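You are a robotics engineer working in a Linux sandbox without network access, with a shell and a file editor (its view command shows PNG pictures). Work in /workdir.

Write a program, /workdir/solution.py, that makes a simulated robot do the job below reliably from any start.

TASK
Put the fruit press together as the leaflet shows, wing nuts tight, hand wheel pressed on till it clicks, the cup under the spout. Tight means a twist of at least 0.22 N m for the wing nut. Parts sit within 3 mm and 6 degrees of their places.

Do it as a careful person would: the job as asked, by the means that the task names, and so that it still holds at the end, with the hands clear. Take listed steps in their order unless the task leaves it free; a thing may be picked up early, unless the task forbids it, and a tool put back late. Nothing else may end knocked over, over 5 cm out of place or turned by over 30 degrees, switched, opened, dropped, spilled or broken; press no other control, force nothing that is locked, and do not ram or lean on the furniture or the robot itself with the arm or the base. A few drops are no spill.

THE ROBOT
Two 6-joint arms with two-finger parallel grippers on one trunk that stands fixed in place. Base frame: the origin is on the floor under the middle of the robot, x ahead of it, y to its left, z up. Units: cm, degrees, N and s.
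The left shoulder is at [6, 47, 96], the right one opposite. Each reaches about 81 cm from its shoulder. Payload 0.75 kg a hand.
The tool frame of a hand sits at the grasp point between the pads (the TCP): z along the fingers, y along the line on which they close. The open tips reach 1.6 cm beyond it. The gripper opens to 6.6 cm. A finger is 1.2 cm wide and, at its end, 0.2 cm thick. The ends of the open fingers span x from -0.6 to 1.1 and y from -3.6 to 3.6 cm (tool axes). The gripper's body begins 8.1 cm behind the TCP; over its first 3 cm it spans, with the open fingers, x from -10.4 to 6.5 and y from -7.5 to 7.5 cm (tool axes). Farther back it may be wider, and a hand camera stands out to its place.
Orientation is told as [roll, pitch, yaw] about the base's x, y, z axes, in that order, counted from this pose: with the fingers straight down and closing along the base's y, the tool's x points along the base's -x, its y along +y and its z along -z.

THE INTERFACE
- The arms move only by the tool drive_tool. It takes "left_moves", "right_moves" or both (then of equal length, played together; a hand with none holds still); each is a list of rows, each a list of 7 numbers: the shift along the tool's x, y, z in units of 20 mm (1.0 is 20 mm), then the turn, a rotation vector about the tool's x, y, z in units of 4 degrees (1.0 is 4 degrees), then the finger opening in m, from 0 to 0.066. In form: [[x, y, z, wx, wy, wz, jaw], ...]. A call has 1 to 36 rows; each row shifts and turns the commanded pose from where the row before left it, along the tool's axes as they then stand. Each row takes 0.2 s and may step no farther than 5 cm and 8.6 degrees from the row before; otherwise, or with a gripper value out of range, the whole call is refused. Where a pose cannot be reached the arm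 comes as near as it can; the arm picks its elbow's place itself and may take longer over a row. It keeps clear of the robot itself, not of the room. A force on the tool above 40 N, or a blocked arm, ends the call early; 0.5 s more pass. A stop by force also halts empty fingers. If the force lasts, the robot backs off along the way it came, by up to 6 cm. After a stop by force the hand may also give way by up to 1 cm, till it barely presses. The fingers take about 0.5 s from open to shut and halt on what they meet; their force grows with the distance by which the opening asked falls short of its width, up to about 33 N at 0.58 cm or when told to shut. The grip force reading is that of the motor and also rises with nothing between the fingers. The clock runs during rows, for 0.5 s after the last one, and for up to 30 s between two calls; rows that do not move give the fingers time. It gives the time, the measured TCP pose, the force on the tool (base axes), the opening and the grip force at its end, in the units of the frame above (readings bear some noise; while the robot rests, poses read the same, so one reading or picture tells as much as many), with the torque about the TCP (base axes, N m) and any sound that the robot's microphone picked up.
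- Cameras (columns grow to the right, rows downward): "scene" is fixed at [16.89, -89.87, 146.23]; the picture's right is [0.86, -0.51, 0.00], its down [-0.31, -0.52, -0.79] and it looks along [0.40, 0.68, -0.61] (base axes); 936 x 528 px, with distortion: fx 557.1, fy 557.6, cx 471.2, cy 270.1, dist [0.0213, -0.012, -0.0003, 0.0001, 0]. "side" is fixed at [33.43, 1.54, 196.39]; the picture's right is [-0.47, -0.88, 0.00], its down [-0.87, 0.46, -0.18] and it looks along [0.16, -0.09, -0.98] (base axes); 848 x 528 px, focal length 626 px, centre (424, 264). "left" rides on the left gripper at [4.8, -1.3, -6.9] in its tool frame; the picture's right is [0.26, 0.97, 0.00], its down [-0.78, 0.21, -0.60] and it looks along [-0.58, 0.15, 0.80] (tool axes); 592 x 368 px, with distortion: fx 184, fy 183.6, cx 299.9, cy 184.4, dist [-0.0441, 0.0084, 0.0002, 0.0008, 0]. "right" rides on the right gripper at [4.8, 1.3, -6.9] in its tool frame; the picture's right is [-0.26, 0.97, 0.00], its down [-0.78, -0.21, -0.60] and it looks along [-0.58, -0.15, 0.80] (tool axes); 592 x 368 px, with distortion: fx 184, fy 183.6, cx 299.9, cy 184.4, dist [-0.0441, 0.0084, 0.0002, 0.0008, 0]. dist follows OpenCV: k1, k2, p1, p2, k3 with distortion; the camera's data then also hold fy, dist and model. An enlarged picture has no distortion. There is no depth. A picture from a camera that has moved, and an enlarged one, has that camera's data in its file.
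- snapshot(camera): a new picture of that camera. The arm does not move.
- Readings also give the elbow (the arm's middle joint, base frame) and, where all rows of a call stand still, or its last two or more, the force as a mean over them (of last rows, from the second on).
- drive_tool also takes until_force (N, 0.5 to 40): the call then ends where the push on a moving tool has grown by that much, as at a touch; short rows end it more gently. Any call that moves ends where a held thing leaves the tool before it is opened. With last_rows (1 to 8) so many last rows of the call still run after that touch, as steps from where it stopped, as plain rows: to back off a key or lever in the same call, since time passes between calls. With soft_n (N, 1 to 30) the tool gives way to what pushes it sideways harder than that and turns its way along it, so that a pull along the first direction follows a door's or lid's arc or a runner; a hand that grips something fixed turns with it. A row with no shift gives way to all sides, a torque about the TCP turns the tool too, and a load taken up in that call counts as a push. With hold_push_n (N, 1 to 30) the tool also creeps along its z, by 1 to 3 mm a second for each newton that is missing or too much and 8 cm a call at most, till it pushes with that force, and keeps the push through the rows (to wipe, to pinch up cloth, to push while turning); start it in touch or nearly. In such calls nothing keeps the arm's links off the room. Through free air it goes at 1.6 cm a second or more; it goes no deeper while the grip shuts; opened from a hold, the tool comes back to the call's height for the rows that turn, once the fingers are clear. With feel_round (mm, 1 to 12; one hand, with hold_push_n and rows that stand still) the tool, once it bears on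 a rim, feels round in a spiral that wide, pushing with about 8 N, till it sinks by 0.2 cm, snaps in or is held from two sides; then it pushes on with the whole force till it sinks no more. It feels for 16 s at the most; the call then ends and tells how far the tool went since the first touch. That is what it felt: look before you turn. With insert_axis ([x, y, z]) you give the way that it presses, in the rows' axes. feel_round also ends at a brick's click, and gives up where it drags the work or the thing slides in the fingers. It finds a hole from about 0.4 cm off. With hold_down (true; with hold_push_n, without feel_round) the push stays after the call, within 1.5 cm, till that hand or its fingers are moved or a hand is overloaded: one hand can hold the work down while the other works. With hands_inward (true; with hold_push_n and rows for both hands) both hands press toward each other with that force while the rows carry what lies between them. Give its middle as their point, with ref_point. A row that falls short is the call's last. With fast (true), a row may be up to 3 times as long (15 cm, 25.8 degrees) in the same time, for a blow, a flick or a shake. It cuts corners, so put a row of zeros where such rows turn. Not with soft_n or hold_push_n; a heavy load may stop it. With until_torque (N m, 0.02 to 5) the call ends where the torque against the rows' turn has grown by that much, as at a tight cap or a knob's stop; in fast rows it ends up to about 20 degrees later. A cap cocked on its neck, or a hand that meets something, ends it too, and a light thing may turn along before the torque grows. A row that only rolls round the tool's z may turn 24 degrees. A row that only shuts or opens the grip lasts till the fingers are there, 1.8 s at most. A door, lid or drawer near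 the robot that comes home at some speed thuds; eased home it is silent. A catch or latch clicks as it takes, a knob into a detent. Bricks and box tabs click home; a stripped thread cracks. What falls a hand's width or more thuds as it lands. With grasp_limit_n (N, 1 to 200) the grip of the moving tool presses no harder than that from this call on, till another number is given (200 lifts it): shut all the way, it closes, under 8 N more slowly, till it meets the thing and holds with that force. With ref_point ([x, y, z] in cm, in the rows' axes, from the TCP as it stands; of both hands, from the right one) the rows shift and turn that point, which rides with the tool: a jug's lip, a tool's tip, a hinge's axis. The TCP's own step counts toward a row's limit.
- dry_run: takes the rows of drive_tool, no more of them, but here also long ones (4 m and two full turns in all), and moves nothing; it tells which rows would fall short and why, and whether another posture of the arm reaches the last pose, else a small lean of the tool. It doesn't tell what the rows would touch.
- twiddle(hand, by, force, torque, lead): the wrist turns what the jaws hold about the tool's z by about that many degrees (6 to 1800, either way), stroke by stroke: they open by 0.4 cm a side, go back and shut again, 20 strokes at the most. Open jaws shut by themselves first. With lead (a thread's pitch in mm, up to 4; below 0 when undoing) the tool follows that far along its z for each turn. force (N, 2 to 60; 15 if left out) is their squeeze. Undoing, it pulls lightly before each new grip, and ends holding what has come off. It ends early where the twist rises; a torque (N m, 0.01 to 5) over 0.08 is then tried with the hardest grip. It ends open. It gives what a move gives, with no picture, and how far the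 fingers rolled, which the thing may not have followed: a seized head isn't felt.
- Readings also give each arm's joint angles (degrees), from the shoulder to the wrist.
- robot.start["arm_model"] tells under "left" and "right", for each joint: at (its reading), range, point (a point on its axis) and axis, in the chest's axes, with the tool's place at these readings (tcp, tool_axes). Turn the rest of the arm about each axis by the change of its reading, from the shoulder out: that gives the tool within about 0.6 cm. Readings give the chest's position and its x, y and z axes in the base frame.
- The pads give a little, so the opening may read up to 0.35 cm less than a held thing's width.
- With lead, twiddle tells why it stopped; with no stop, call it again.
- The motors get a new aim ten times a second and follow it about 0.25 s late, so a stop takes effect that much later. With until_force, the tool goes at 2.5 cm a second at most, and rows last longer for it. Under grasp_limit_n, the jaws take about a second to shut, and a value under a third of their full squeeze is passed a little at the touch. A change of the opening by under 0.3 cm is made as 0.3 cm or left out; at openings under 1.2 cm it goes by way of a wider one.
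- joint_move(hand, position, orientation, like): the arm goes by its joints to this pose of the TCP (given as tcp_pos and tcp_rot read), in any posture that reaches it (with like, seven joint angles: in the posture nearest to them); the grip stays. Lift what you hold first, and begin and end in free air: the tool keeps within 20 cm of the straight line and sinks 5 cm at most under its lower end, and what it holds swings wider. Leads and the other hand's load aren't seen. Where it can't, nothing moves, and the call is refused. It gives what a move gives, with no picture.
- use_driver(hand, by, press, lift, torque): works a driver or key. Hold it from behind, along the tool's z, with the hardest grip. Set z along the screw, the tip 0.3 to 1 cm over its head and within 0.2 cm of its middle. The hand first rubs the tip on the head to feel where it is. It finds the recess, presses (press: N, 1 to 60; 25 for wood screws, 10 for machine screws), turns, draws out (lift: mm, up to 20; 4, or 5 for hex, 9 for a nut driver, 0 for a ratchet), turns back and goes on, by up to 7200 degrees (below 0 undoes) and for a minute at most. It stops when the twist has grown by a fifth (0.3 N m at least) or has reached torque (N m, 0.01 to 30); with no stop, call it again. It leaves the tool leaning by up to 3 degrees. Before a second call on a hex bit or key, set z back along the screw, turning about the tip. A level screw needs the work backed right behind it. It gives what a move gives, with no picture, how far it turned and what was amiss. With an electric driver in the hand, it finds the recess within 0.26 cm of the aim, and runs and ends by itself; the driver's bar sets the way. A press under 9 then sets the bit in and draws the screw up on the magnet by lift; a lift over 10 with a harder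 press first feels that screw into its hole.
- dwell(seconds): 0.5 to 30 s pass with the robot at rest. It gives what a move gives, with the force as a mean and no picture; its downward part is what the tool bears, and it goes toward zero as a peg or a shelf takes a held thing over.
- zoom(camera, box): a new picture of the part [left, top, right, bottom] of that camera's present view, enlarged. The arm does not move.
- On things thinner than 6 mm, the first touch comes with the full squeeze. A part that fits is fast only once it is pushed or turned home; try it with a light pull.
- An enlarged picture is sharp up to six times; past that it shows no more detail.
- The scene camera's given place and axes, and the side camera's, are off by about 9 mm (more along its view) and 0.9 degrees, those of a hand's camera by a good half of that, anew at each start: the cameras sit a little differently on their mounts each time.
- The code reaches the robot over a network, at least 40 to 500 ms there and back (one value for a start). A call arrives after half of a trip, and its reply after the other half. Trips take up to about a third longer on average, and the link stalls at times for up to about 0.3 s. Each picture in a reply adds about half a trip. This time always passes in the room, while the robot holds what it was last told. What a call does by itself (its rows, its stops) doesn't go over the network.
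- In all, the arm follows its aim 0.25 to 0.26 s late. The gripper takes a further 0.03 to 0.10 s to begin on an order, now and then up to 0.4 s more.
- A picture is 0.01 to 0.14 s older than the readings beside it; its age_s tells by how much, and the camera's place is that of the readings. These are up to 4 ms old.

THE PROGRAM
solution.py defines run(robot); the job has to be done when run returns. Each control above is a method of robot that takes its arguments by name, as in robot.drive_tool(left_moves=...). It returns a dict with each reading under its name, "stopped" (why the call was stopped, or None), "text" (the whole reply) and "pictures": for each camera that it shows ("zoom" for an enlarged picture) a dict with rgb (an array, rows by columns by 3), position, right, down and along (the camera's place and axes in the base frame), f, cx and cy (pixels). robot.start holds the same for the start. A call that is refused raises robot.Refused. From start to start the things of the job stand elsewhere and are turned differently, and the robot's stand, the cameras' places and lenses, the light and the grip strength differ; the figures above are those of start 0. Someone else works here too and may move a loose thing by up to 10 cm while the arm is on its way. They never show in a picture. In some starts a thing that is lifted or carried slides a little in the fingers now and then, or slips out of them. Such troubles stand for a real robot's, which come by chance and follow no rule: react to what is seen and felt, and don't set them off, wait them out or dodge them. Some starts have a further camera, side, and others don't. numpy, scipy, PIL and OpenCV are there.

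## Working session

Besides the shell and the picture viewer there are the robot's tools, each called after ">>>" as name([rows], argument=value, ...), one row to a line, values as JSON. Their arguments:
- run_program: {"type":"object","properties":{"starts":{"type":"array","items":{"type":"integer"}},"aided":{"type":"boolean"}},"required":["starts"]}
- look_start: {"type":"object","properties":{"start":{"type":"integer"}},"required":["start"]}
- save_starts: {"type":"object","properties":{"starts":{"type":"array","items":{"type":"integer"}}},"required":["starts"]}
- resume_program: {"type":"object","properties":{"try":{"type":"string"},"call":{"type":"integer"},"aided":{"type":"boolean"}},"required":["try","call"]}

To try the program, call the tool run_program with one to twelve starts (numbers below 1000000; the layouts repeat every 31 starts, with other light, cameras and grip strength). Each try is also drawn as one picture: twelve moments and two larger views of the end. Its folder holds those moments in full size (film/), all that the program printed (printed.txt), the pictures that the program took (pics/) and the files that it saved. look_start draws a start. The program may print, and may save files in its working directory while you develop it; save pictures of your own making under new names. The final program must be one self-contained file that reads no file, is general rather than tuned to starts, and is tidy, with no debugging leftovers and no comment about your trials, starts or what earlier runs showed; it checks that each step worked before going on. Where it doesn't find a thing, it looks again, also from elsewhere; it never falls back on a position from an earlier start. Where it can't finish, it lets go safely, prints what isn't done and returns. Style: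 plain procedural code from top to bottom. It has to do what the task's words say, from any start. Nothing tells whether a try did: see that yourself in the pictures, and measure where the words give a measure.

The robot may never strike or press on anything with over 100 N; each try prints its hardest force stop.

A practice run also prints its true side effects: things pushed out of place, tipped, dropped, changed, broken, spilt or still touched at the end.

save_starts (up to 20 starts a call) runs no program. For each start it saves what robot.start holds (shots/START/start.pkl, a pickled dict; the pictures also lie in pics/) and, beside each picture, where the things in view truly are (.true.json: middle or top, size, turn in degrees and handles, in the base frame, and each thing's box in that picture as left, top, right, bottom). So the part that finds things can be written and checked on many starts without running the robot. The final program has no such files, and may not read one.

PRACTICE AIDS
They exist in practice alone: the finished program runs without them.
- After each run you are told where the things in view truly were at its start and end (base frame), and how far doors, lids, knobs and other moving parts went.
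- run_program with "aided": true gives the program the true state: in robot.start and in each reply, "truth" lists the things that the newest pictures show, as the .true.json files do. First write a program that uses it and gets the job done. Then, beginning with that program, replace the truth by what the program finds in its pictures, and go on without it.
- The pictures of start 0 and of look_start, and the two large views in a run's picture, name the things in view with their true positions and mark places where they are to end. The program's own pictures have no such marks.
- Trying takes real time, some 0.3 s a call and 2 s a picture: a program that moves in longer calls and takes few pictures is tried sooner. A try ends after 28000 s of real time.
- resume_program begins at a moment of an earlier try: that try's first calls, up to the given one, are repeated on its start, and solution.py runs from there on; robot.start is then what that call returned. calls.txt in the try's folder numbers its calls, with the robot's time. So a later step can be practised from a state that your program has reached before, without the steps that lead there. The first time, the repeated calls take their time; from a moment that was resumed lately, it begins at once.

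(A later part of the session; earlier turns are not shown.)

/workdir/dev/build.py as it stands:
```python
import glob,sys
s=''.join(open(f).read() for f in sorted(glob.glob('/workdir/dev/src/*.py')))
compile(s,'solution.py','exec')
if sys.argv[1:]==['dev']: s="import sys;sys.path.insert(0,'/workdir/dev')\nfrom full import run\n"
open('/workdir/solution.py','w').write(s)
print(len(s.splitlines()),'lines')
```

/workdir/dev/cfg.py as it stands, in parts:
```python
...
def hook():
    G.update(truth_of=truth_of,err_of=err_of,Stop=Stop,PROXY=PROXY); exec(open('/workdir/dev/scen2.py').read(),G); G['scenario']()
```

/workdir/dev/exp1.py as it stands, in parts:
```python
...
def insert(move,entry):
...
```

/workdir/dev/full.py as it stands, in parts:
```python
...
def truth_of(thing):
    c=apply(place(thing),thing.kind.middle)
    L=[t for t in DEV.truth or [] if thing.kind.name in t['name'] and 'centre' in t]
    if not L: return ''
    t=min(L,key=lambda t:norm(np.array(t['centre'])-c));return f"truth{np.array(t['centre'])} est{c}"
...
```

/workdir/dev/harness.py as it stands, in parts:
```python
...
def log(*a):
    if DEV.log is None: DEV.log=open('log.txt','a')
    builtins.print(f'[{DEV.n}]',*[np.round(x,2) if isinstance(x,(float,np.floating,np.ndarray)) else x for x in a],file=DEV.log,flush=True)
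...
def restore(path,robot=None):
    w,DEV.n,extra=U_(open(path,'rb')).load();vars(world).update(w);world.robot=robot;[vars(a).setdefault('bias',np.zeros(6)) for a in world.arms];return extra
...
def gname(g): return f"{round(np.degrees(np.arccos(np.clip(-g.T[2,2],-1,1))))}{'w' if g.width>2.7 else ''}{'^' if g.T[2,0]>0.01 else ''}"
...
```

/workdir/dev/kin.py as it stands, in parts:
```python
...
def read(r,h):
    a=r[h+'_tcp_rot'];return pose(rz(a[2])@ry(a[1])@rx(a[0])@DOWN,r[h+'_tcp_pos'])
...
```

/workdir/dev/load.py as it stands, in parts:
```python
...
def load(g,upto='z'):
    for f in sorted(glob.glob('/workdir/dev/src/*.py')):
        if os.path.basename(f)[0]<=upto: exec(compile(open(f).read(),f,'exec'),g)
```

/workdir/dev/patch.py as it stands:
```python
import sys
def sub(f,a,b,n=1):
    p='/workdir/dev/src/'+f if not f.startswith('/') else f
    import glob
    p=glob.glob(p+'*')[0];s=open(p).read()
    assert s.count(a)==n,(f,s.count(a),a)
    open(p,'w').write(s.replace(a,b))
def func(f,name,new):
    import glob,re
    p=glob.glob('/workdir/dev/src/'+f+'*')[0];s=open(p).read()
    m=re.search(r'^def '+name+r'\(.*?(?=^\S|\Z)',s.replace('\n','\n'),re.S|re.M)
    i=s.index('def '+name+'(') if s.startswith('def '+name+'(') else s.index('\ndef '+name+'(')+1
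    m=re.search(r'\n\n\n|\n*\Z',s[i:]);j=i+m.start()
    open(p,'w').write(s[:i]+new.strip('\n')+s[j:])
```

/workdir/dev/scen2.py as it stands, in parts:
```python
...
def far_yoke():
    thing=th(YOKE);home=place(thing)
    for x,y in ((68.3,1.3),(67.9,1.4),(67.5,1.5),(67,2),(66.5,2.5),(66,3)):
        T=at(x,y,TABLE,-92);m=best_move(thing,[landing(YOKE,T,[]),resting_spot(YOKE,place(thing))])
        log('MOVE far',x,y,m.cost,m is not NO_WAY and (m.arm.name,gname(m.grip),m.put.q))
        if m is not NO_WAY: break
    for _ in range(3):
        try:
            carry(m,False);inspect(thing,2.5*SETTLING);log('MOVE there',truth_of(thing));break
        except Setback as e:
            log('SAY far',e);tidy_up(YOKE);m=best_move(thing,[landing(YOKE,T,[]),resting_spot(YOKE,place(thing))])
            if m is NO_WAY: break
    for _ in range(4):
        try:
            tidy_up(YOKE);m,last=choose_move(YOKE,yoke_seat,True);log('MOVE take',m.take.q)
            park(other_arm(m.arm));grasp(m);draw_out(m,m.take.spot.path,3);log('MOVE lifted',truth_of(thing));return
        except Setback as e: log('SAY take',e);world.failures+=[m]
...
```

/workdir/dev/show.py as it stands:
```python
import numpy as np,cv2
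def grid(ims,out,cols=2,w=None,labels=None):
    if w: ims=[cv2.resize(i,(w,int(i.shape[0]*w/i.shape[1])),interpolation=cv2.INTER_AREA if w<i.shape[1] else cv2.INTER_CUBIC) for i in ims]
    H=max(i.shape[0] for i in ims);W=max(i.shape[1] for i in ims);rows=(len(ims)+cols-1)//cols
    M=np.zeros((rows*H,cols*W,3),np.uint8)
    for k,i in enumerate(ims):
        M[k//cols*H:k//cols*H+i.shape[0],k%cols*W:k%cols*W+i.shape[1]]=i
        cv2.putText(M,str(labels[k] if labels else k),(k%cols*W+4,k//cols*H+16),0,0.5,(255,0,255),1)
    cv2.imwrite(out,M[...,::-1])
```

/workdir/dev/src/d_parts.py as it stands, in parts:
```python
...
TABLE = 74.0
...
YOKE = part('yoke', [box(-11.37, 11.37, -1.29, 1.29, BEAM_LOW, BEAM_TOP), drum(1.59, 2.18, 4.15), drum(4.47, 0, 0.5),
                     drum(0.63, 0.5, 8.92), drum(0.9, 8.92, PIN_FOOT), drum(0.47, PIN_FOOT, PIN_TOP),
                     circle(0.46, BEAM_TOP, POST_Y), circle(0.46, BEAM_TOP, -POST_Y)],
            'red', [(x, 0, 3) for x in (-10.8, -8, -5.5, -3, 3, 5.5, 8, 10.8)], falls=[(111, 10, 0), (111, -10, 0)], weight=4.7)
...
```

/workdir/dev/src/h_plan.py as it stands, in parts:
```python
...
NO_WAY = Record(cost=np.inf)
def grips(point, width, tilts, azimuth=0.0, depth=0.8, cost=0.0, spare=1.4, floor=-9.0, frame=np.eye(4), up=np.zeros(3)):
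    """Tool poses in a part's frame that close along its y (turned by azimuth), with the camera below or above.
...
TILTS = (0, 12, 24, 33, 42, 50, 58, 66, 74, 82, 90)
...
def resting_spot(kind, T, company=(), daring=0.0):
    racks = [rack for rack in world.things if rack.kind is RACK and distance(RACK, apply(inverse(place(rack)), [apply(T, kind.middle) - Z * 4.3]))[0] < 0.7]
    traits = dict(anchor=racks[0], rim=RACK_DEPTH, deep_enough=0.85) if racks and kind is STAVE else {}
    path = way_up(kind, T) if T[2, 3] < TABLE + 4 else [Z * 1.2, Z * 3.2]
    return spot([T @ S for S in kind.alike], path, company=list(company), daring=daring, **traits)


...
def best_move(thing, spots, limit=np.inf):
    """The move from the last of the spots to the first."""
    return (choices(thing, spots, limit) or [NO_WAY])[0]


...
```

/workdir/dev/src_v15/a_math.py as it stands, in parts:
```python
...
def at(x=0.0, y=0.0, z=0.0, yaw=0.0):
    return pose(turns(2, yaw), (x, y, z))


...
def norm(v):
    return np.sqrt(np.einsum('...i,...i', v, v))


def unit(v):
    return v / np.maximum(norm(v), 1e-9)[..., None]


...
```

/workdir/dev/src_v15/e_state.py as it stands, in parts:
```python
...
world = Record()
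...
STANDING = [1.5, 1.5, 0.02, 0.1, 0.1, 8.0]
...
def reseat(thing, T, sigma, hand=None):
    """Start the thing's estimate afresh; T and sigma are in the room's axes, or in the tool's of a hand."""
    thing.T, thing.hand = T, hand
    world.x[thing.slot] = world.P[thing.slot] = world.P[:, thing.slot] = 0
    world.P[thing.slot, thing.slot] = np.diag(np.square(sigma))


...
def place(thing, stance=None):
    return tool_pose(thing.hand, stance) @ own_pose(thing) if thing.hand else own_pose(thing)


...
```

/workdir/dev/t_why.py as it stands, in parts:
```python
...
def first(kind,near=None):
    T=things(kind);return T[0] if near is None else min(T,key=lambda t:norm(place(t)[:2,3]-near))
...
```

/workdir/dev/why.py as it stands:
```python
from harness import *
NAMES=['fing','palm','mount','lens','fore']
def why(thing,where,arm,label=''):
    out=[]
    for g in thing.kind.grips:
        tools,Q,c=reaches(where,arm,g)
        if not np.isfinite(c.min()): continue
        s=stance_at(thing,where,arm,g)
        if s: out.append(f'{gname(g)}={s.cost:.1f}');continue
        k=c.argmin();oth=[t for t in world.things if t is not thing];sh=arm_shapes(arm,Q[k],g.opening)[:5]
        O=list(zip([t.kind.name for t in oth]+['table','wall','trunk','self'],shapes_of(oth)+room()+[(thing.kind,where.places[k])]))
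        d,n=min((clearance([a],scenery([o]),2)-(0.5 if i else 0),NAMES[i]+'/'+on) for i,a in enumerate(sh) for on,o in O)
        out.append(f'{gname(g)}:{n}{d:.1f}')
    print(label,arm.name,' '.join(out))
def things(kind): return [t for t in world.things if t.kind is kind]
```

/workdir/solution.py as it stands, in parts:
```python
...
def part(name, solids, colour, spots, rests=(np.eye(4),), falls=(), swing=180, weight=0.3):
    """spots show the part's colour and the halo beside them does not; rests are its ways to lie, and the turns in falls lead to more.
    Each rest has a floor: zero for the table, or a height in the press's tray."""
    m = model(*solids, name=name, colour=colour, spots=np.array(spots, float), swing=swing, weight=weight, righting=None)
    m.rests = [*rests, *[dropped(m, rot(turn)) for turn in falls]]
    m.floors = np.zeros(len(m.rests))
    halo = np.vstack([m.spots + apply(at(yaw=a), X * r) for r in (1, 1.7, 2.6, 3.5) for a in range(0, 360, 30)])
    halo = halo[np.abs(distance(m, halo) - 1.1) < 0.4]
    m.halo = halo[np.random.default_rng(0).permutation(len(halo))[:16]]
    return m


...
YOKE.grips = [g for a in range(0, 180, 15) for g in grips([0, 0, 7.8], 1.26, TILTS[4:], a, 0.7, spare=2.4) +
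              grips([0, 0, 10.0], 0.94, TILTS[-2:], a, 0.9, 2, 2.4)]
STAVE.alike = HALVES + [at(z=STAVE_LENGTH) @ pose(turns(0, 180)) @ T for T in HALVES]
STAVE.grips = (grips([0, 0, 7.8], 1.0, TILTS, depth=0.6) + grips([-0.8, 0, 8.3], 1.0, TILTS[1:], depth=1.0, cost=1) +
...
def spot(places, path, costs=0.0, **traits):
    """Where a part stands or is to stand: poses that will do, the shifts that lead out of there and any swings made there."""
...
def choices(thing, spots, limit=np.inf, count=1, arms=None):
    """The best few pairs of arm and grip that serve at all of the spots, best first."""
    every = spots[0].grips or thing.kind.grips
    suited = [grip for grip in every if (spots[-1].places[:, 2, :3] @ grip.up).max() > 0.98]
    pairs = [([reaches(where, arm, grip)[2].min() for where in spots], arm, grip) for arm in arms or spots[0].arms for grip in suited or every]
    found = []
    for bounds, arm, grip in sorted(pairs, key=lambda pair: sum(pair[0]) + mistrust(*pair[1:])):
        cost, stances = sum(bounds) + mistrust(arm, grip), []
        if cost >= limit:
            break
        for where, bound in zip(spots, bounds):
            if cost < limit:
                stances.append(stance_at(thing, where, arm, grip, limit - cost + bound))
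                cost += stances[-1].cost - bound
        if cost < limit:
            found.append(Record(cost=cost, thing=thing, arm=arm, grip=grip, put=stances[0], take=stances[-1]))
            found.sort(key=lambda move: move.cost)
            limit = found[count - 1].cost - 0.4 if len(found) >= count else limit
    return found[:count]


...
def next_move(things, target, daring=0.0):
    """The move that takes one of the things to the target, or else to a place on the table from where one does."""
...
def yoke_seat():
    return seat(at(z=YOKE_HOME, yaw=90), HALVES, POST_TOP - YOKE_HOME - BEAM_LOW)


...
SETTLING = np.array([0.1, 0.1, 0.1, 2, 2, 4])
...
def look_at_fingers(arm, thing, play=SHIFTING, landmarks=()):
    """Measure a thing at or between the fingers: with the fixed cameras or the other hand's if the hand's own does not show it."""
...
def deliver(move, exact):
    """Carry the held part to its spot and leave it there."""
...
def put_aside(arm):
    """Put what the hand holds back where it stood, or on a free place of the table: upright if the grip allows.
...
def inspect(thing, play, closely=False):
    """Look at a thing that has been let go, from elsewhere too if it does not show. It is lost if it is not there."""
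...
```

```bash
cd /workdir/dev; sed -n '/^5[0-6] /p;/^7[5-9] /p' ../runs/075_start1048/readings.txt; grep -h -A3 "MOVE yoke" ../runs/*/log.txt | grep -E "MOVE yoke \w+ (82|90).* gc (3\.[89]|4\.0)" -A3 | cut -c1-170 | tail -30
cat > t_y.py <<'EOF'
from why import *
import time
DEV.log=open('/dev/null','w')
restore(sorted(glob.glob('/workdir/runs/075_start1048/ck_*.pkl'))[0])
t=things(YOKE)[0];print(world.arms[1].shoulder,place(world.base)[:3,3])
S=[g for a in range(0,180,15) for g in grips([0,0,7.8],1.26,TILTS[4:],a,0.7,spare=2.4)]
V={'old':YOKE.grips,'screw':S,
'tips':S+[g for a in range(0,180,15) for g in grips([0,0,8.1],1.26,(58,62,66,70,74),a,1.15,3,2.4)],
'collar':S+[g for a in range(0,180,15) for g in grips([0,0,9.1],1.8,range(58,83,4),a,1.15,4,2.4)],
'collar10':S+[g for a in range(0,180,10) for g in grips([0,0,9.1],1.8,range(58,83,4),a,1.15,4,2.4)]}
u=unit(np.array([67.9,1.4,0])-world.arms[1].shoulder*[1,1,0])
for n,GR in V.items():
    YOKE.grips=GR
    for d in (-1.2,-0.8,-0.4,0,0.4,0.8,1.2,1.6,2):
        T=at(*(np.array([67.9,1.4,TABLE])+u*d),-92);reseat(t,T,STANDING);t0=time.time()
        m=best_move(t,[resting_spot(YOKE,T)]);print(n,d,round(m.cost,1),m is not NO_WAY and (gname(m.grip),m.grip.width,m.take.q),round(time.time()-t0,1))
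        if m is NO_WAY: break
EOF
python t_y.py
```

```text
50 92.7 glide<grasp<carry<far_yoke<scenario<hook l [62.49, 6.38, 83.98] [2.2, -80.4, -47.4] F [-6.2, 4.3, 3.5] [0.07, -0.12, -0.04] 3.3 
51 95.1 run_up<settle<grasp<carry<far_yoke<scenario l [62.85, 5.64, 83.83] [2.8, -80.8, -48.2] F [-6.6, 4.4, 2.8] [-0.03, -0.13, -0.04] 3.3 
52 96.3 set_jaws<grasp<carry<far_yoke<scenario<hook l [62.89, 5.65, 83.79] [1.1, -80.6, -46.4] F [-2.2, 0.8, 0.2] [-0.04, -0.05, -0.02] 1.73 
53 97.5 set_jaws<grasp<carry<far_yoke<scenario<hook l [62.9, 5.6, 83.82] [0.4, -80.5, -45.8] F [-3.6, 2.2, 0.4] [-0.04, -0.08, 0.0] 3.31 
54 99.9 glide<run_back<grasp<carry<far_yoke<scenario l [60.05, 8.81, 84.5] [-2.6, -80.6, -42.6] F [6.1, -3.6, -4.6] [0.0, 0.08, 0.03] 3.31 
55 101.0 rest<run_back<grasp<carry<far_yoke<scenario l [59.98, 8.76, 84.58] [-3.2, -80.8, -42.1] F [-2.4, 0.6, -0.4] [-0.03, -0.11, -0.01] 3.31 
75 140.7 run_up<settle<grasp<carry<far_yoke<scenario l [62.78, 5.49, 83.8] [1.8, -80.7, -47.3] F [-6.0, 5.7, 2.6] [0.04, -0.13, -0.05] 3.31 
76 143.1 run_up<settle<grasp<carry<far_yoke<scenario l [63.0, 5.66, 84.01] [1.1, -80.4, -46.4] F [-6.0, 4.2, 2.3] [-0.04, -0.05, 0.01] 3.31 
77 144.3 set_jaws<grasp<carry<far_yoke<scenario<hook l [63.0, 5.62, 84.05] [-0.3, -80.6, -45.0] F [0.4, -0.3, -0.1] [-0.09, -0.08, 0.02] 0.94 
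78 147.1 draw_out<draw_out<carry<far_yoke<scenario<hook l [64.44, 8.23, 86.74] [-7.1, -81.5, -37.7] F [8.3, -4.9, -10.7] [-0.02, -0.11, -0.01] 0.94 
[1881] MOVE yoke left 82 cost 7.3 [74.56 12.66] direct askew [0.  0.1] gc 3.8 open 3.34 3.34
[1893]   held 0.95 [ 0.2   0.05 -0.14 -0.04  0.4   0.31]
[1899] SAY trying again: the yoke sticks
[1901] MOVE yoke left 82 cost 11.2 [74.52 12.61] direct askew [0.  0.1] gc 3.8 open 3.34 3.34
[1911]   held 0.94 [ 0.06 -0.18  0.13  0.36 -0.05 -0.2 ]
[1913]   misfit left yoke 127 q0.44 s2.5 [ 0.18 -0.17 -0.29 -0.33 -1.16 -0.45]
[1918] TEXT drive_tool stopped in row 5 (left hand): the force on the tool passed its limit at 40 N (the readings are from after the stop); the commanded pose is now the 
[ 5.99 47.   96.  ] [ 55.28 -10.19  74.01]
old -1.2 5.2 ('74', 1.26, array([-32.68,  67.5 ,  50.57,  50.62, -17.91, -45.19])) 0.1
old -0.8 6.0 ('66', 1.26, array([-32.96,  67.93,  43.99, -78.18,  13.09,  83.68])) 0.1
old -0.4 inf False 0.1
screw -1.2 5.2 ('74', 1.26, array([-32.68,  67.5 ,  50.57,  50.62, -17.91, -45.19])) 0.1
screw -0.8 6.0 ('66', 1.26, array([-32.96,  67.93,  43.99, -78.18,  13.09,  83.68])) 0.1
screw -0.4 inf False 0.1
tips -1.2 5.2 ('74', 1.26, array([-32.68,  67.5 ,  50.57,  50.62, -17.91, -45.19])) 0.1
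tips -0.8 6.0 ('66', 1.26, array([-32.96,  67.93,  43.99, -78.18,  13.09,  83.68])) 0.1
tips -0.4 8.2 ('62', 1.26, array([-33.04,  67.91,  40.39, -50.31,  16.07,  55.84])) 0.1
tips 0 inf False 0.1
collar -1.2 5.2 ('74', 1.26, array([-32.68,  67.5 ,  50.57,  50.62, -17.91, -45.19])) 0.2
collar -0.8 6.0 ('66', 1.26, array([-32.96,  67.93,  43.99, -78.18,  13.09,  83.68])) 0.2
collar -0.4 8.5 ('62', 1.8, array([-33.04,  66.73,  40.79, -48.31,  16.57,  53.75])) 0.2
collar 0 9.5 ('66', 1.8, array([-32.91,  67.4 ,  42.07, -68.37,  13.84,  73.62])) 0.2
collar 0.4 inf False 0.2
collar10 -1.2 5.2 ('74', 1.26, array([-32.68,  67.5 ,  50.57,  50.62, -17.91, -45.19])) 0.2
collar10 -0.8 6.0 ('66', 1.26, array([-32.96,  67.93,  43.99, -78.18,  13.09,  83.68])) 0.2
collar10 -0.4 9.1 ('66', 1.8, array([-31.31,  67.75,  41.35, -72.02,  19.83,  79.7 ])) 0.3
collar10 0 12.1 ('62', 1.8, array([-34.61,  67.11,  40.03, -30.78,  12.82,  33.63])) 0.3
collar10 0.4 12.7 ('74', 1.8, array([-34.4 ,  67.88,  46.73,  41.  , -11.17, -38.35])) 0.2
collar10 0.8 inf False 0.2
```

```bash
cd /workdir/dev; f=$(grep -l "^\[1881\] MOVE yoke left 82" ../runs/*/log.txt); echo $f; d=$(dirname $f); sed -n '/^189[0-9] /p;/^19[01][0-9] /p' $d/readings.txt | cut -c1-190; grep -h "sticks" ../runs/*/log.txt ../runs/*/printed.txt | sed 's/.*the /the /' | sort | uniq -c; grep -l "yoke sticks" ../runs/*/log.txt ../runs/*/printed.txt; sed -n '/^8[0-9] /p;/^9[0-9] /p' ../runs/075_start1048/readings.txt | cut -c1-190
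```

```text
../runs/064_start1011/log.txt
1890 3111.9 glide<grasp<carry<install<run l [73.3, 14.72, 84.67] [-5.5, -81.5, -27.4] F [-9.7, 4.0, 3.8] [-0.03, -0.09, 0.0] 3.38 
1891 3114.3 run_up<settle<grasp<carry<install l [73.96, 14.18, 84.37] [-6.7, -81.4, -26.3] F [-10.5, 4.8, 4.5] [0.0, -0.06, 0.01] 3.38 
1892 3116.8 run_up<settle<grasp<carry<install l [74.2, 14.13, 84.52] [-10.1, -81.8, -22.6] F [-9.1, 5.0, 3.9] [-0.05, -0.09, -0.04] 3.38 
1893 3118.0 set_jaws<grasp<carry<install<run l [74.24, 14.05, 84.68] [-10.5, -81.9, -22.3] F [0.0, -0.5, -0.4] [0.07, 0.09, 0.08] 0.95 
1894 3121.6 draw_out<carry<install<run<main l [77.04, 18.06, 85.6] [-18.7, -81.6, -14.3] F [16.7, -8.8, -17.3] [0.01, -0.09, -0.06] 0.95 
1895 3124.2 glide<draw_out<carry<install<run l [74.24, 13.83, 84.88] [-18.4, -82.7, -14.7] F [12.0, -6.4, -11.6] [0.0, 0.08, 0.0] 0.95 
1896 3125.3 rest<let_go<draw_out<carry<install l [74.22, 13.71, 85.38] [-23.4, -83.6, -10.0] F [-0.5, -0.5, -5.2] [0.17, 0.11, 0.04] 0.95 
1897 3126.7 let_go<draw_out<carry<install<run l [74.32, 13.69, 85.7] [-29.2, -84.0, -4.1] F [-1.5, 0.8, -1.4] [0.05, 0.09, 0.05] 3.35 
1898 3129.3 glide<run_back<let_go<draw_out<carry<install l [70.89, 16.12, 86.38] [-31.8, -84.2, -1.2] F [9.5, -3.0, -4.9] [0.03, 0.09, 0.0] 3.35 
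1899 3130.3 rest<run_back<let_go<draw_out<carry<install l [71.06, 16.16, 86.52] [-29.3, -84.4, -3.6] F [-6.1, 2.0, 0.3] [-0.03, -0.07, 0.02] 3.35 
1902 3132.6 set_jaws<grasp<carry<install<run l [71.17, 16.05, 86.77] [-29.2, -84.5, -3.8] F [-4.9, 2.9, 0.4] [-0.04, -0.09, -0.01] 3.35 
1903 3133.8 sweep<travel<near<grasp<carry<install l [70.41, 16.55, 85.28] [-6.1, -81.6, -26.6] F [9.4, -3.3, -4.9] [0.0, 0.01, 0.0] 3.35 
1904 3134.8 rest<near<grasp<carry<install l [70.42, 16.58, 85.28] [-5.6, -81.6, -27.0] F [5.1, -1.7, -1.9] [-0.03, 0.12, 0.01] 3.35 
1906 3136.7 glide<grasp<carry<install<run l [71.32, 15.41, 85.42] [-12.1, -81.2, -28.2] F [-7.8, 2.4, 4.5] [0.07, 0.03, 0.08] 3.35 
1907 3139.1 run_up<settle<grasp<carry<install l [71.84, 15.05, 85.3] [-11.9, -81.4, -28.6] F [-9.5, 3.6, 3.2] [-0.02, -0.06, 0.03] 3.35 
1909 3141.0 glide<grasp<carry<install<run l [73.29, 13.85, 85.14] [-13.9, -81.3, -26.6] F [-6.1, 3.4, 2.7] [-0.01, -0.03, -0.09] 3.35 
1910 3143.4 run_up<settle<grasp<carry<install l [74.05, 13.45, 84.88] [-13.2, -81.2, -27.2] F [-9.6, 6.1, 3.7] [-0.07, -0.11, -0.04] 3.35 
1911 3144.6 set_jaws<grasp<carry<install<run l [74.12, 13.57, 84.93] [-13.1, -81.5, -27.0] F [4.6, -2.3, 0.1] [0.17, 0.12, 0.09] 0.94 
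1912 3148.2 draw_out<carry<install<run<main l [76.96, 17.65, 86.63] [-26.1, -81.3, -14.0] F [6.3, -1.7, -10.9] [0.01, -0.03, -0.06] 0.94 
1917 3153.3 glide<travel<near<deliver<carry<install l [77.28, 20.2, 86.13] [-38.0, -79.8, -2.5] F [19.9, -6.7, -17.6] [0.12, 0.04, 0.1] 0.94 
1918 3154.8 sweep<travel<near<deliver<carry<install l [76.87, 19.99, 85.62] [-38.4, -75.5, -2.6] F [0.7, -1.0, -1.5] [0.18, 0.06, 0.09] 0.94 stopped in row 5 (left hand): the force on the to
1919 3156.5 glide<travel<near<deliver<put_aside l [77.44, 23.45, 86.42] [-41.6, -75.0, 0.5] F [12.9, -3.1, -10.9] [0.11, -0.05, 0.1] 0.94 
      2 the stave sticks
      6 the yoke sticks
../runs/050_start38/log.txt
../runs/064_start1011/log.txt
../runs/050_start38/printed.txt
../runs/064_start1011/printed.txt
../runs/074_start1048/printed.txt
80 148.6 glide<travel<near<deliver<carry<far_yoke l [65.41, 8.8, 87.74] [-13.2, -82.5, -31.2] F [-3.8, 3.0, -4.1] [0.05, -0.04, -0.01] 0.94 
81 156.2 sweep<travel<near<deliver<carry<far_yoke l [67.58, 1.89, 89.62] [-2.9, -82.0, -42.9] F [0.6, -1.9, -2.1] [0.12, 0.12, 0.08] 0.94 
82 157.2 rest<near<deliver<carry<far_yoke<scenario l [67.65, 1.8, 89.88] [-7.8, -82.3, -38.2] F [-5.3, 4.1, -3.4] [0.15, 0.08, 0.11] 0.94 
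84 160.2 glide<deliver<carry<far_yoke<scenario<hook l [67.76, 2.25, 86.34] [-3.1, -82.1, -42.9] F [-8.1, 7.0, 0.8] [0.16, 0.15, 0.07] 0.94 
85 162.7 run_up<settle<deliver<carry<far_yoke<scenario l [67.6, 2.2, 85.76] [-0.5, -82.1, -45.5] F [-9.0, 6.6, 0.4] [0.11, 0.08, 0.06] 0.94 
86 165.1 run_up<settle<deliver<carry<far_yoke<scenario l [67.67, 2.43, 85.51] [1.9, -81.7, -47.6] F [-4.0, 3.4, -0.7] [0.1, 0.13, 0.07] 0.94 
87 167.5 run_up<settle<deliver<carry<far_yoke<scenario l [67.38, 2.11, 84.99] [3.9, -80.7, -50.3] F [-9.1, 7.1, 0.3] [0.04, -0.03, 0.01] 0.94 
88 169.9 run_up<settle<deliver<carry<far_yoke<scenario l [67.76, 2.48, 85.02] [1.2, -81.1, -46.7] F [-7.1, 6.9, 1.3] [0.06, 0.06, 0.01] 0.94 
89 171.2 glide<lower<deliver<carry<far_yoke l [67.53, 2.32, 84.16] [3.4, -80.8, -49.5] F [-4.4, 4.8, 0.8] [0.12, 0.09, 0.08] 0.94 
90 172.2 glide<lower<deliver<carry<far_yoke l [67.6, 2.24, 84.1] [3.4, -81.4, -49.4] F [-6.9, 6.2, 3.2] [0.08, 0.22, 0.01] 0.94 
91 173.2 rest<let_go<deliver<carry<far_yoke<scenario l [67.6, 2.23, 84.09] [3.1, -81.5, -49.5] F [7.8, -6.1, -6.2] [-0.03, 0.0, 0.08] 0.94 
92 175.5 let_go<deliver<carry<far_yoke<scenario<hook l [67.61, 2.24, 84.09] [2.7, -81.5, -49.1] F [0.4, 0.1, -0.1] [-0.07, -0.02, -0.03] 3.34 
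93 177.9 glide<run_back<let_go<deliver<carry<far_yoke l [64.34, 5.54, 84.09] [4.8, -80.0, -51.5] F [7.4, -5.3, -5.2] [0.06, 0.07, 0.0] 3.34 
94 178.9 rest<run_back<let_go<deliver<carry<far_yoke l [64.04, 5.59, 83.6] [8.8, -78.8, -56.0] F [4.4, -2.2, -3.4] [-0.01, -0.09, -0.05] 3.34 
```

```bash
cd /workdir/dev; cat > p48.py <<'EOF'
from patch import *
sub('d_','''weight=weight, righting=None)''','''weight=weight, righting=None, makeshifts=[])''')
sub('h_','''              grips([0, 0, 10.0], 0.94, TILTS[-2:], a, 0.9, 2, 2.4)]
''','''              grips([0, 0, 10.25], 0.94, TILTS[-2:], a, 0.9, 2, 2.4)]
YOKE.makeshifts = [g for a in range(0, 180, 10) for g in grips([0, 0, 9.05], 1.8, range(58, 83, 4), a, 1.1, 4, 2.4)]
''')
sub('h_','''    """The best few pairs of arm and grip that serve at all of the spots, best first."""
    every = spots[0].grips or thing.kind.grips
''','''    """The best few pairs of arm and grip that serve at all of the spots, best first. Makeshift grips are for daring moves."""
    every = spots[0].grips or thing.kind.grips + thing.kind.makeshifts * bool(spots[-1].daring)
''')
EOF
python p48.py
python - <<'EOF'
s=open('scen2.py').read()
s=s.replace("""log('MOVE lifted',truth_of(thing));return""","""log('MOVE lifted',m.grip.width,m.arm.opening)
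            look_at_fingers(m.arm,thing);(put_aside(m.arm) if last else deliver(m,False));inspect(thing,2.5*SETTLING);log('MOVE done',truth_of(thing));return""")
open('scen2.py','w').write(s)
EOF
cat > t_y.py <<'EOF'
from why import *
import time
DEV.log=open('/dev/null','w')
restore(sorted(glob.glob('/workdir/runs/075_start1048/ck_*.pkl'))[0])
t=things(YOKE)[0]
u=unit(np.array([67.9,1.4,0])-world.arms[1].shoulder*[1,1,0])
for d in (-0.4,0.4):
        T=at(*(np.array([67.9,1.4,TABLE])+u*d),-92);reseat(t,T,STANDING);t0=time.time()
        m=next_move([t],yoke_seat(),0.25);print(d,round(m.cost,1),m is not NO_WAY and (gname(m.grip),m.grip.width,m.take.q,m.put.spot.places[0][:3,3]),round(time.time()-t0,1))
EOF
python t_y.py; python build.py; cp ../solution.py solution_076.py; python build.py dev
```

```text
-0.4 9.1 ('82', 0.94, array([-32.52,  67.9 ,  50.43,  36.67, -24.5 , -32.06]), array([ 55.29, -10.2 ,  89.59])) 1.5
0.4 11.6 ('66', 1.8, array([-34.54,  67.95,  41.07, -53.03,   8.53,  55.77]), array([ 55.29, -10.2 ,  89.59])) 3.0
2700 lines
2 lines
```

```bash
cd /workdir/dev; python build.py; wc -l /workdir/solution.py; cmp /workdir/solution.py solution_076.py && echo same; awk 'length>160' /workdir/solution.py | wc -l; ls /workdir; cat ends.py
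```

```text
2700 lines
2700 /workdir/solution.py
same
0
dev
mont.py
ortho.py
pics
runs
shots
solution.py
start0
stats.py
import sys,glob,re,json,cv2,numpy as np
sys.path.insert(0,'/workdir/dev')
from show import grid
P={1026:(50,-5),1027:(50,-10),1028:(50,-5),1029:(60,-10),1030:(65,5),1031:(55,-10),1032:(55,0),1033:(55,5),1034:(45,0),1035:(55,-10)}
def crop(f,p,rad,w=380):
    im=cv2.imread(f)[...,::-1];j=json.load(open(f[:-3]+'json'));p=np.array(p,float)-j['position']
    z=p@j['along'];u=j['cx']+j['f']*(p@j['right'])/z;v=j['cy']+j['f']*(p@j['down'])/z;r=j['f']*rad/z
    return cv2.resize(cv2.getRectSubPix(np.ascontiguousarray(im),(int(2*r),int(2*r)),(u,v)),(w,w),interpolation=cv2.INTER_CUBIC)
def aim(f):
    j=json.load(open(f[:-3]+'json'));im=cv2.imread(f);h,w=im.shape[:2]
    d=np.array(j['along'])+np.array(j['right'])*(w/2-j['cx'])/j['f']+np.array(j['down'])*(h/2-j['cy'])/j['f']
    return np.array(j['position']),d/np.linalg.norm(d)
def sq(f,w=380):
    im=cv2.imread(f)[...,::-1];h,ww=im.shape[:2];m=min(h,ww)
    return cv2.resize(im[(h-m)//2:(h+m)//2,(ww-m)//2:(ww+m)//2],(w,w))
for part,ss in enumerate((list(P)[:5],list(P)[5:])):
  rows=[[],[],[]];lab=[]
  for s in ss:
    x,y=P[s];run=f'/workdir/runs/070_start{s}'
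    F=[f for n,f in sorted((int(re.match(r'\d+',f.split('/')[-1]).group()),f) for f in glob.glob(run+'/pics/*.png'))]
    sc=[f for f in F if 'scene' in f][-1]
    rows[0].append(crop(sc,(x,y,89),17))
    W=[]
    for f in F[-70:]:
        if 'zoom' in f:
            c,d=aim(f);q=np.array([x,y,100])-c
            if np.linalg.norm(q-(q@d)*d)<3 and q@d>0: W.append((np.linalg.norm(q),f))
    near=[f for r,f in W if r<30];far=[f for r,f in W if r>=30]
    rows[1].append(sq(near[-1]));rows[2].append(sq([f for r,f in W if r>=30 and abs(aim(f)[1][2])<0.95][-1] if any(r>=30 and abs(aim(f)[1][2])<0.95 for r,f in W) else far[-1]))
    lab.append(s)
  grid(rows[0]+rows[1]+rows[2],f'/workdir/pics/end{part}.jpg',5,380,lab*3)
```

>>> run_program(starts=[1057,1058,1059,1060])

```text
start 1057: the program ran to its end; ended at 2101 s after 1220 calls; force stops 0; side effects: none; picture: runs/076_start1057/film.png
truly, at the start (base frame, cm): oak stave middle [41.4, 33.8, 79.3], turned -92.0 degrees; oak stave middle [41.2, 28.6, 79.3], turned -92.0 degrees; oak stave middle [41.1, 23.4, 79.3], turned -92.0 degrees; oak stave middle [40.9, 18.2, 79.3], turned -92.0 degrees; oak stave middle [40.7, 13.1, 79.3], turned -92.0 degrees; oak stave middle [46.0, -24.6, 79.3], turned -90.0 degrees; oak stave middle [46.0, -29.8, 79.3], turned -90.0 degrees; oak stave middle [46.0, -35.0, 79.3], turned -90.0 degrees; oak stave middle [46.0, -40.2, 79.3], turned -90.0 degrees; oak stave middle [46.0, -45.4, 79.3], turned -90.0 degrees; post sleeve middle [66.9, 7.2, 77.0], turned 16.0 degrees; post sleeve middle [58.2, -36.1, 77.0], turned -13.0 degrees; strainer disc middle [36.8, 45.5, 75.5], turned 5.0 degrees; basket hoop middle [60.3, -23.6, 74.7], turned 107.0 degrees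; press yoke middle [57.3, 35.2, 79.3], turned -96.0 degrees; enamel juice cup middle [40.5, 4.9, 75.9], turned -95.0 degrees
truly, at the end (base frame, cm): oak stave middle [55.3, -6.7, 84.1], turned -108.0 degrees; oak stave middle [44.7, -3.3, 84.1], turned -108.0 degrees; oak stave middle [44.6, -6.7, 84.1], turned -73.0 degrees; oak stave middle [46.7, -9.5, 84.1], turned 143.0 degrees; oak stave middle [50.0, 0.6, 84.1], turned 180.0 degrees; oak stave middle [53.3, -9.5, 84.1], turned -144.0 degrees; oak stave middle [50.0, -10.6, 84.1], turned 180.0 degrees; post sleeve middle [50.0, -14.8, 88.8], turned -46.0 degrees; post sleeve middle [50.0, 4.8, 88.8], turned 107.0 degrees; strainer disc middle [50.2, -5.1, 81.1], turned -1.0 degrees; basket hoop middle [50.1, -5.0, 88.2], turned 122.0 degrees; press yoke middle [50.1, -5.0, 94.9], turned -90.0 degrees; enamel juice cup middle [37.7, -5.1, 76.2], turned -9.0 degrees; wing nut middle [50.0, 4.8, 94.3], turned 35.0 degrees; wing nut middle [50.0, -14.8, 94.3], turned 129.0 degrees; hand wheel middle [50.1, -5.0, 100.3], turned 0.0 degrees
trying again: the hoop has shifted
a wing nut is tight: 0.65 N m, 8.7 mm down its post
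a wing nut is tight: 0.70 N m, 8.8 mm down its post
the hand wheel has clicked
the press is put together

start 1058: the program ran to its end; ended at 2043 s after 1231 calls; force stops 0; side effects: none; picture: runs/076_start1058/film.png
truly, at the start (base frame, cm): oak stave middle [45.2, 34.0, 79.3], turned -87.0 degrees; oak stave middle [45.5, 28.8, 79.3], turned -87.0 degrees; oak stave middle [45.8, 23.6, 79.3], turned -87.0 degrees; oak stave middle [46.1, 18.4, 79.3], turned -87.0 degrees; oak stave middle [46.4, 13.2, 79.3], turned -87.0 degrees; oak stave middle [45.2, -27.6, 79.3], turned -95.0 degrees; oak stave middle [44.7, -32.8, 79.3], turned -95.0 degrees; oak stave middle [44.3, -38.0, 79.3], turned -95.0 degrees; oak stave middle [43.9, -43.2, 79.3], turned -95.0 degrees; oak stave middle [43.4, -48.4, 79.3], turned -95.0 degrees; post sleeve middle [35.4, -2.8, 77.0], turned -21.0 degrees; post sleeve middle [32.3, -37.7, 77.0], turned 152.0 degrees; strainer disc middle [34.2, 36.6, 75.5], turned 175.0 degrees; basket hoop middle [58.5, -34.3, 74.7], turned -177.0 degrees; press yoke middle [59.3, 13.1, 79.3], turned 106.0 degrees; enamel juice cup middle [40.5, 4.4, 75.9], turned 172.0 degrees
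truly, at the end (base frame, cm): oak stave middle [46.7, -5.5, 84.1], turned -144.0 degrees; oak stave middle [46.7, -14.5, 84.1], turned -34.0 degrees; oak stave middle [44.7, -8.3, 84.1], turned -108.0 degrees; oak stave middle [50.0, -15.6, 84.1], turned 180.0 degrees; oak stave middle [44.7, -11.7, 84.1], turned -72.0 degrees; oak stave middle [53.3, -5.5, 84.1], turned -36.0 degrees; oak stave middle [55.3, -11.8, 84.1], turned 72.0 degrees; oak stave middle [53.3, -14.6, 84.1], turned -144.0 degrees; oak stave middle [50.0, -4.4, 84.1], turned 0.0 degrees; oak stave middle [55.4, -8.3, 84.1], turned -72.0 degrees; post sleeve middle [50.0, -0.2, 88.8], turned -36.0 degrees; post sleeve middle [50.1, -19.8, 88.8], turned 164.0 degrees; strainer disc middle [50.1, -10.1, 81.1], turned 168.0 degrees; basket hoop middle [50.0, -10.1, 88.2], turned -122.0 degrees; press yoke middle [50.0, -10.0, 94.9], turned 90.0 degrees; enamel juice cup middle [37.9, -9.9, 76.2], turned 129.0 degrees
a wing nut is tight: 0.70 N m, 9.5 mm down its post
a wing nut is tight: 0.47 N m, 9.5 mm down its post
the hand wheel has clicked
the press is put together

start 1059: the program ran to its end; ended at 2394 s after 1385 calls; force stops 0; side effects: none; picture: runs/076_start1059/film.png
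truly, at the start (base frame, cm): oak stave middle [45.2, 34.1, 79.3], turned -92.0 degrees; oak stave middle [45.0, 28.9, 79.3], turned -92.0 degrees; oak stave middle [44.8, 23.7, 79.3], turned -92.0 degrees; oak stave middle [44.6, 18.5, 79.3], turned -92.0 degrees; oak stave middle [44.4, 13.3, 79.3], turned -92.0 degrees; oak stave middle [47.5, -28.2, 79.3], turned -102.0 degrees; oak stave middle [46.4, -33.3, 79.3], turned -102.0 degrees; oak stave middle [45.3, -38.4, 79.3], turned -102.0 degrees; oak stave middle [44.2, -43.5, 79.3], turned -102.0 degrees; oak stave middle [43.1, -48.6, 79.3], turned -102.0 degrees; post sleeve middle [51.9, 44.8, 77.0], turned -63.0 degrees; post sleeve middle [39.7, -19.0, 77.0], turned 147.0 degrees; strainer disc middle [35.8, 46.3, 75.5], turned 104.0 degrees; basket hoop middle [62.9, -42.2, 74.7], turned -84.0 degrees; press yoke middle [60.1, 28.1, 79.3], turned 111.0 degrees; enamel juice cup middle [39.8, 4.8, 75.9], turned -107.0 degrees
truly, at the end (base frame, cm): oak stave middle [55.3, -6.7, 84.1], turned -108.0 degrees; oak stave middle [46.7, -0.5, 84.1], turned -144.0 degrees; oak stave middle [46.7, -9.5, 84.1], turned -35.0 degrees; oak stave middle [44.7, -3.2, 84.1], turned -108.0 degrees; oak stave middle [44.7, -6.7, 84.1], turned -71.0 degrees; oak stave middle [50.1, -10.5, 84.1], turned 180.0 degrees; post sleeve middle [50.0, 4.8, 88.8], turned -138.0 degrees; post sleeve middle [50.0, -14.8, 88.8], turned 141.0 degrees; strainer disc middle [50.1, -5.2, 81.1], turned 94.0 degrees; basket hoop middle [50.0, -5.1, 88.2], turned 8.0 degrees; press yoke middle [50.1, -5.0, 94.9], turned 90.0 degrees; enamel juice cup middle [37.8, -5.0, 76.2], turned -99.0 degrees; wing nut middle [50.0, -14.8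, 94.3], turned 114.0 degrees; wing nut middle [50.0, 4.8, 94.3], turned 32.0 degrees; hand wheel middle [50.1, -5.0, 100.3], turned 177.0 degrees
a wing nut is tight: 0.70 N m, 8.9 mm down its post
a wing nut is tight: 0.68 N m, 9.3 mm down its post
the hand wheel has clicked
the press is put together

start 1060: the program ran to its end; ended at 2870 s after 1623 calls; force stops 5, the hardest at 50 N; side effects: none; picture: runs/076_start1060/film.png
truly, at the start (base frame, cm): oak stave middle [53.5, 33.1, 79.3], turned -89.0 degrees; oak stave middle [53.5, 27.9, 79.3], turned -89.0 degrees; oak stave middle [53.6, 22.7, 79.3], turned -89.0 degrees; oak stave middle [53.6, 17.5, 79.3], turned -89.0 degrees; oak stave middle [53.7, 12.3, 79.3], turned -89.0 degrees; oak stave middle [57.8, -28.2, 79.3], turned -89.0 degrees; oak stave middle [57.9, -33.4, 79.3], turned -89.0 degrees; oak stave middle [58.0, -38.6, 79.3], turned -89.0 degrees; oak stave middle [58.1, -43.8, 79.3], turned -89.0 degrees; oak stave middle [58.2, -49.0, 79.3], turned -89.0 degrees; post sleeve middle [48.6, -4.4, 77.0], turned -123.0 degrees; post sleeve middle [54.9, -22.1, 77.0], turned -131.0 degrees; strainer disc middle [41.2, 33.1, 75.5], turned -10.0 degrees; basket hoop middle [77.0, -44.4, 74.7], turned 71.0 degrees; press yoke middle [69.9, 17.0, 79.3], turned 71.0 degrees; enamel juice cup middle [47.1, 3.9, 75.9], turned -102.0 degrees
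truly, at the end (base frame, cm): oak stave middle [54.7, -8.2, 84.1], turned -108.0 degrees; oak stave middle [56.7, -14.5, 84.1], turned 143.0 degrees; oak stave middle [56.8, -5.4, 84.1], turned -144.0 degrees; oak stave middle [60.0, -15.6, 84.1], turned -180.0 degrees; oak stave middle [54.7, -11.7, 84.1], turned -72.0 degrees; oak stave middle [63.3, -5.4, 84.1], turned -36.0 degrees; oak stave middle [63.3, -14.5, 84.1], turned -144.0 degrees; oak stave middle [65.3, -8.2, 84.1], turned -72.0 degrees; oak stave middle [60.0, -4.4, 84.1], turned -1.0 degrees; post sleeve middle [60.0, -19.7, 88.8], turned -115.0 degrees; post sleeve middle [60.0, -0.2, 88.8], turned -145.0 degrees; strainer disc middle [60.2, -10.0, 81.1], turned -48.0 degrees; basket hoop middle [59.9, -10.0, 88.2], turned 85.0 degrees; press yoke middle [60.0, -10.0, 94.9], turned 90.0 degrees; enamel juice cup middle [47.8, -10.0, 76.2], turned -156.0 degrees; wing nut middle [60.0, -0.2, 94.3], turned 72.0 degrees
a wing nut is tight: 0.45 N m, 9.2 mm down its post
trying again: the nut is not where it was
trying again: the nut has shifted
trying again: the nut has shifted
trying again: the nut has shifted
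trying again: the nut has shifted
a wing nut is tight: 0.59 N m, 8.9 mm down its post
the hand wheel has clicked
the press is put together
```

```bash
cd /workdir/dev; cat > ends2.py <<'E'
import sys,glob,re,json,cv2,numpy as np
sys.path.insert(0,'/workdir/dev')
from show import grid
P=eval(sys.argv[1])
def crop(f,p,rad,w=380):
    im=cv2.imread(f)[...,::-1];j=json.load(open(f[:-3]+'json'));p=np.array(p,float)-j['position']
    z=p@j['along'];u=j['cx']+j['f']*(p@j['right'])/z;v=j['cy']+j['f']*(p@j['down'])/z;r=j['f']*rad/z
    return cv2.resize(cv2.getRectSubPix(np.ascontiguousarray(im),(int(2*r),int(2*r)),(u,v)),(w,w),interpolation=cv2.INTER_CUBIC)
def aim(f):
    j=json.load(open(f[:-3]+'json'));im=cv2.imread(f);h,w=im.shape[:2]
    d=np.array(j['along'])+np.array(j['right'])*(w/2-j['cx'])/j['f']+np.array(j['down'])*(h/2-j['cy'])/j['f']
    return np.array(j['position']),d/np.linalg.norm(d)
def sq(f,w=380):
    im=cv2.imread(f)[...,::-1];h,ww=im.shape[:2];m=min(h,ww)
    return cv2.resize(im[(h-m)//2:(h+m)//2,(ww-m)//2:(ww+m)//2],(w,w))
rows=[[],[],[]];lab=[]
for s,(x,y) in P.items():
    run=glob.glob(f'/workdir/runs/*_start{s}')[-1]
    F=[f for n,f in sorted((int(re.match(r'\d+',f.split('/')[-1]).group()),f) for f in glob.glob(run+'/pics/*.png'))]
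    sc=[f for f in F if 'scene' in f][-1]
    rows[0].append(crop(sc,(x,y,89),17))
    W=[]
    for f in F[-70:]:
        if 'zoom' in f:
            c,d=aim(f);q=np.array([x,y,100])-c
            if np.linalg.norm(q-(q@d)*d)<3 and q@d>0: W.append((np.linalg.norm(q),f))
    near=[f for r,f in W if r<30];far=[f for r,f in W if r>=30]
    rows[1].append(sq(near[-1] if near else far[0]))
    sl=[f for r,f in W if r>=30 and abs(aim(f)[1][2])<0.95]
    rows[2].append(sq(sl[-1] if sl else far[-1]))
    lab.append(s)
grid(rows[0]+rows[1]+rows[2],'/workdir/pics/end0.jpg',len(P),380,lab*3)
E
python ends2.py "{1057:(50,-5),1058:(50,-10),1059:(50,-5),1060:(60,-10)}"; ls /workdir/runs/076_start1059 /workdir/runs/076_start1059/film
```

```text
/workdir/runs/076_start1059:
calls.txt
film
film.png
pics
printed.txt
solution.py

/workdir/runs/076_start1059/film:
00_0s.png
01_72s.png
02_178s.png
03_326s.png
04_577s.png
05_742s.png
06_956s.png
07_1185s.png
08_1608s.png
09_1824s.png
10_2131s.png
11_2394s.png
```

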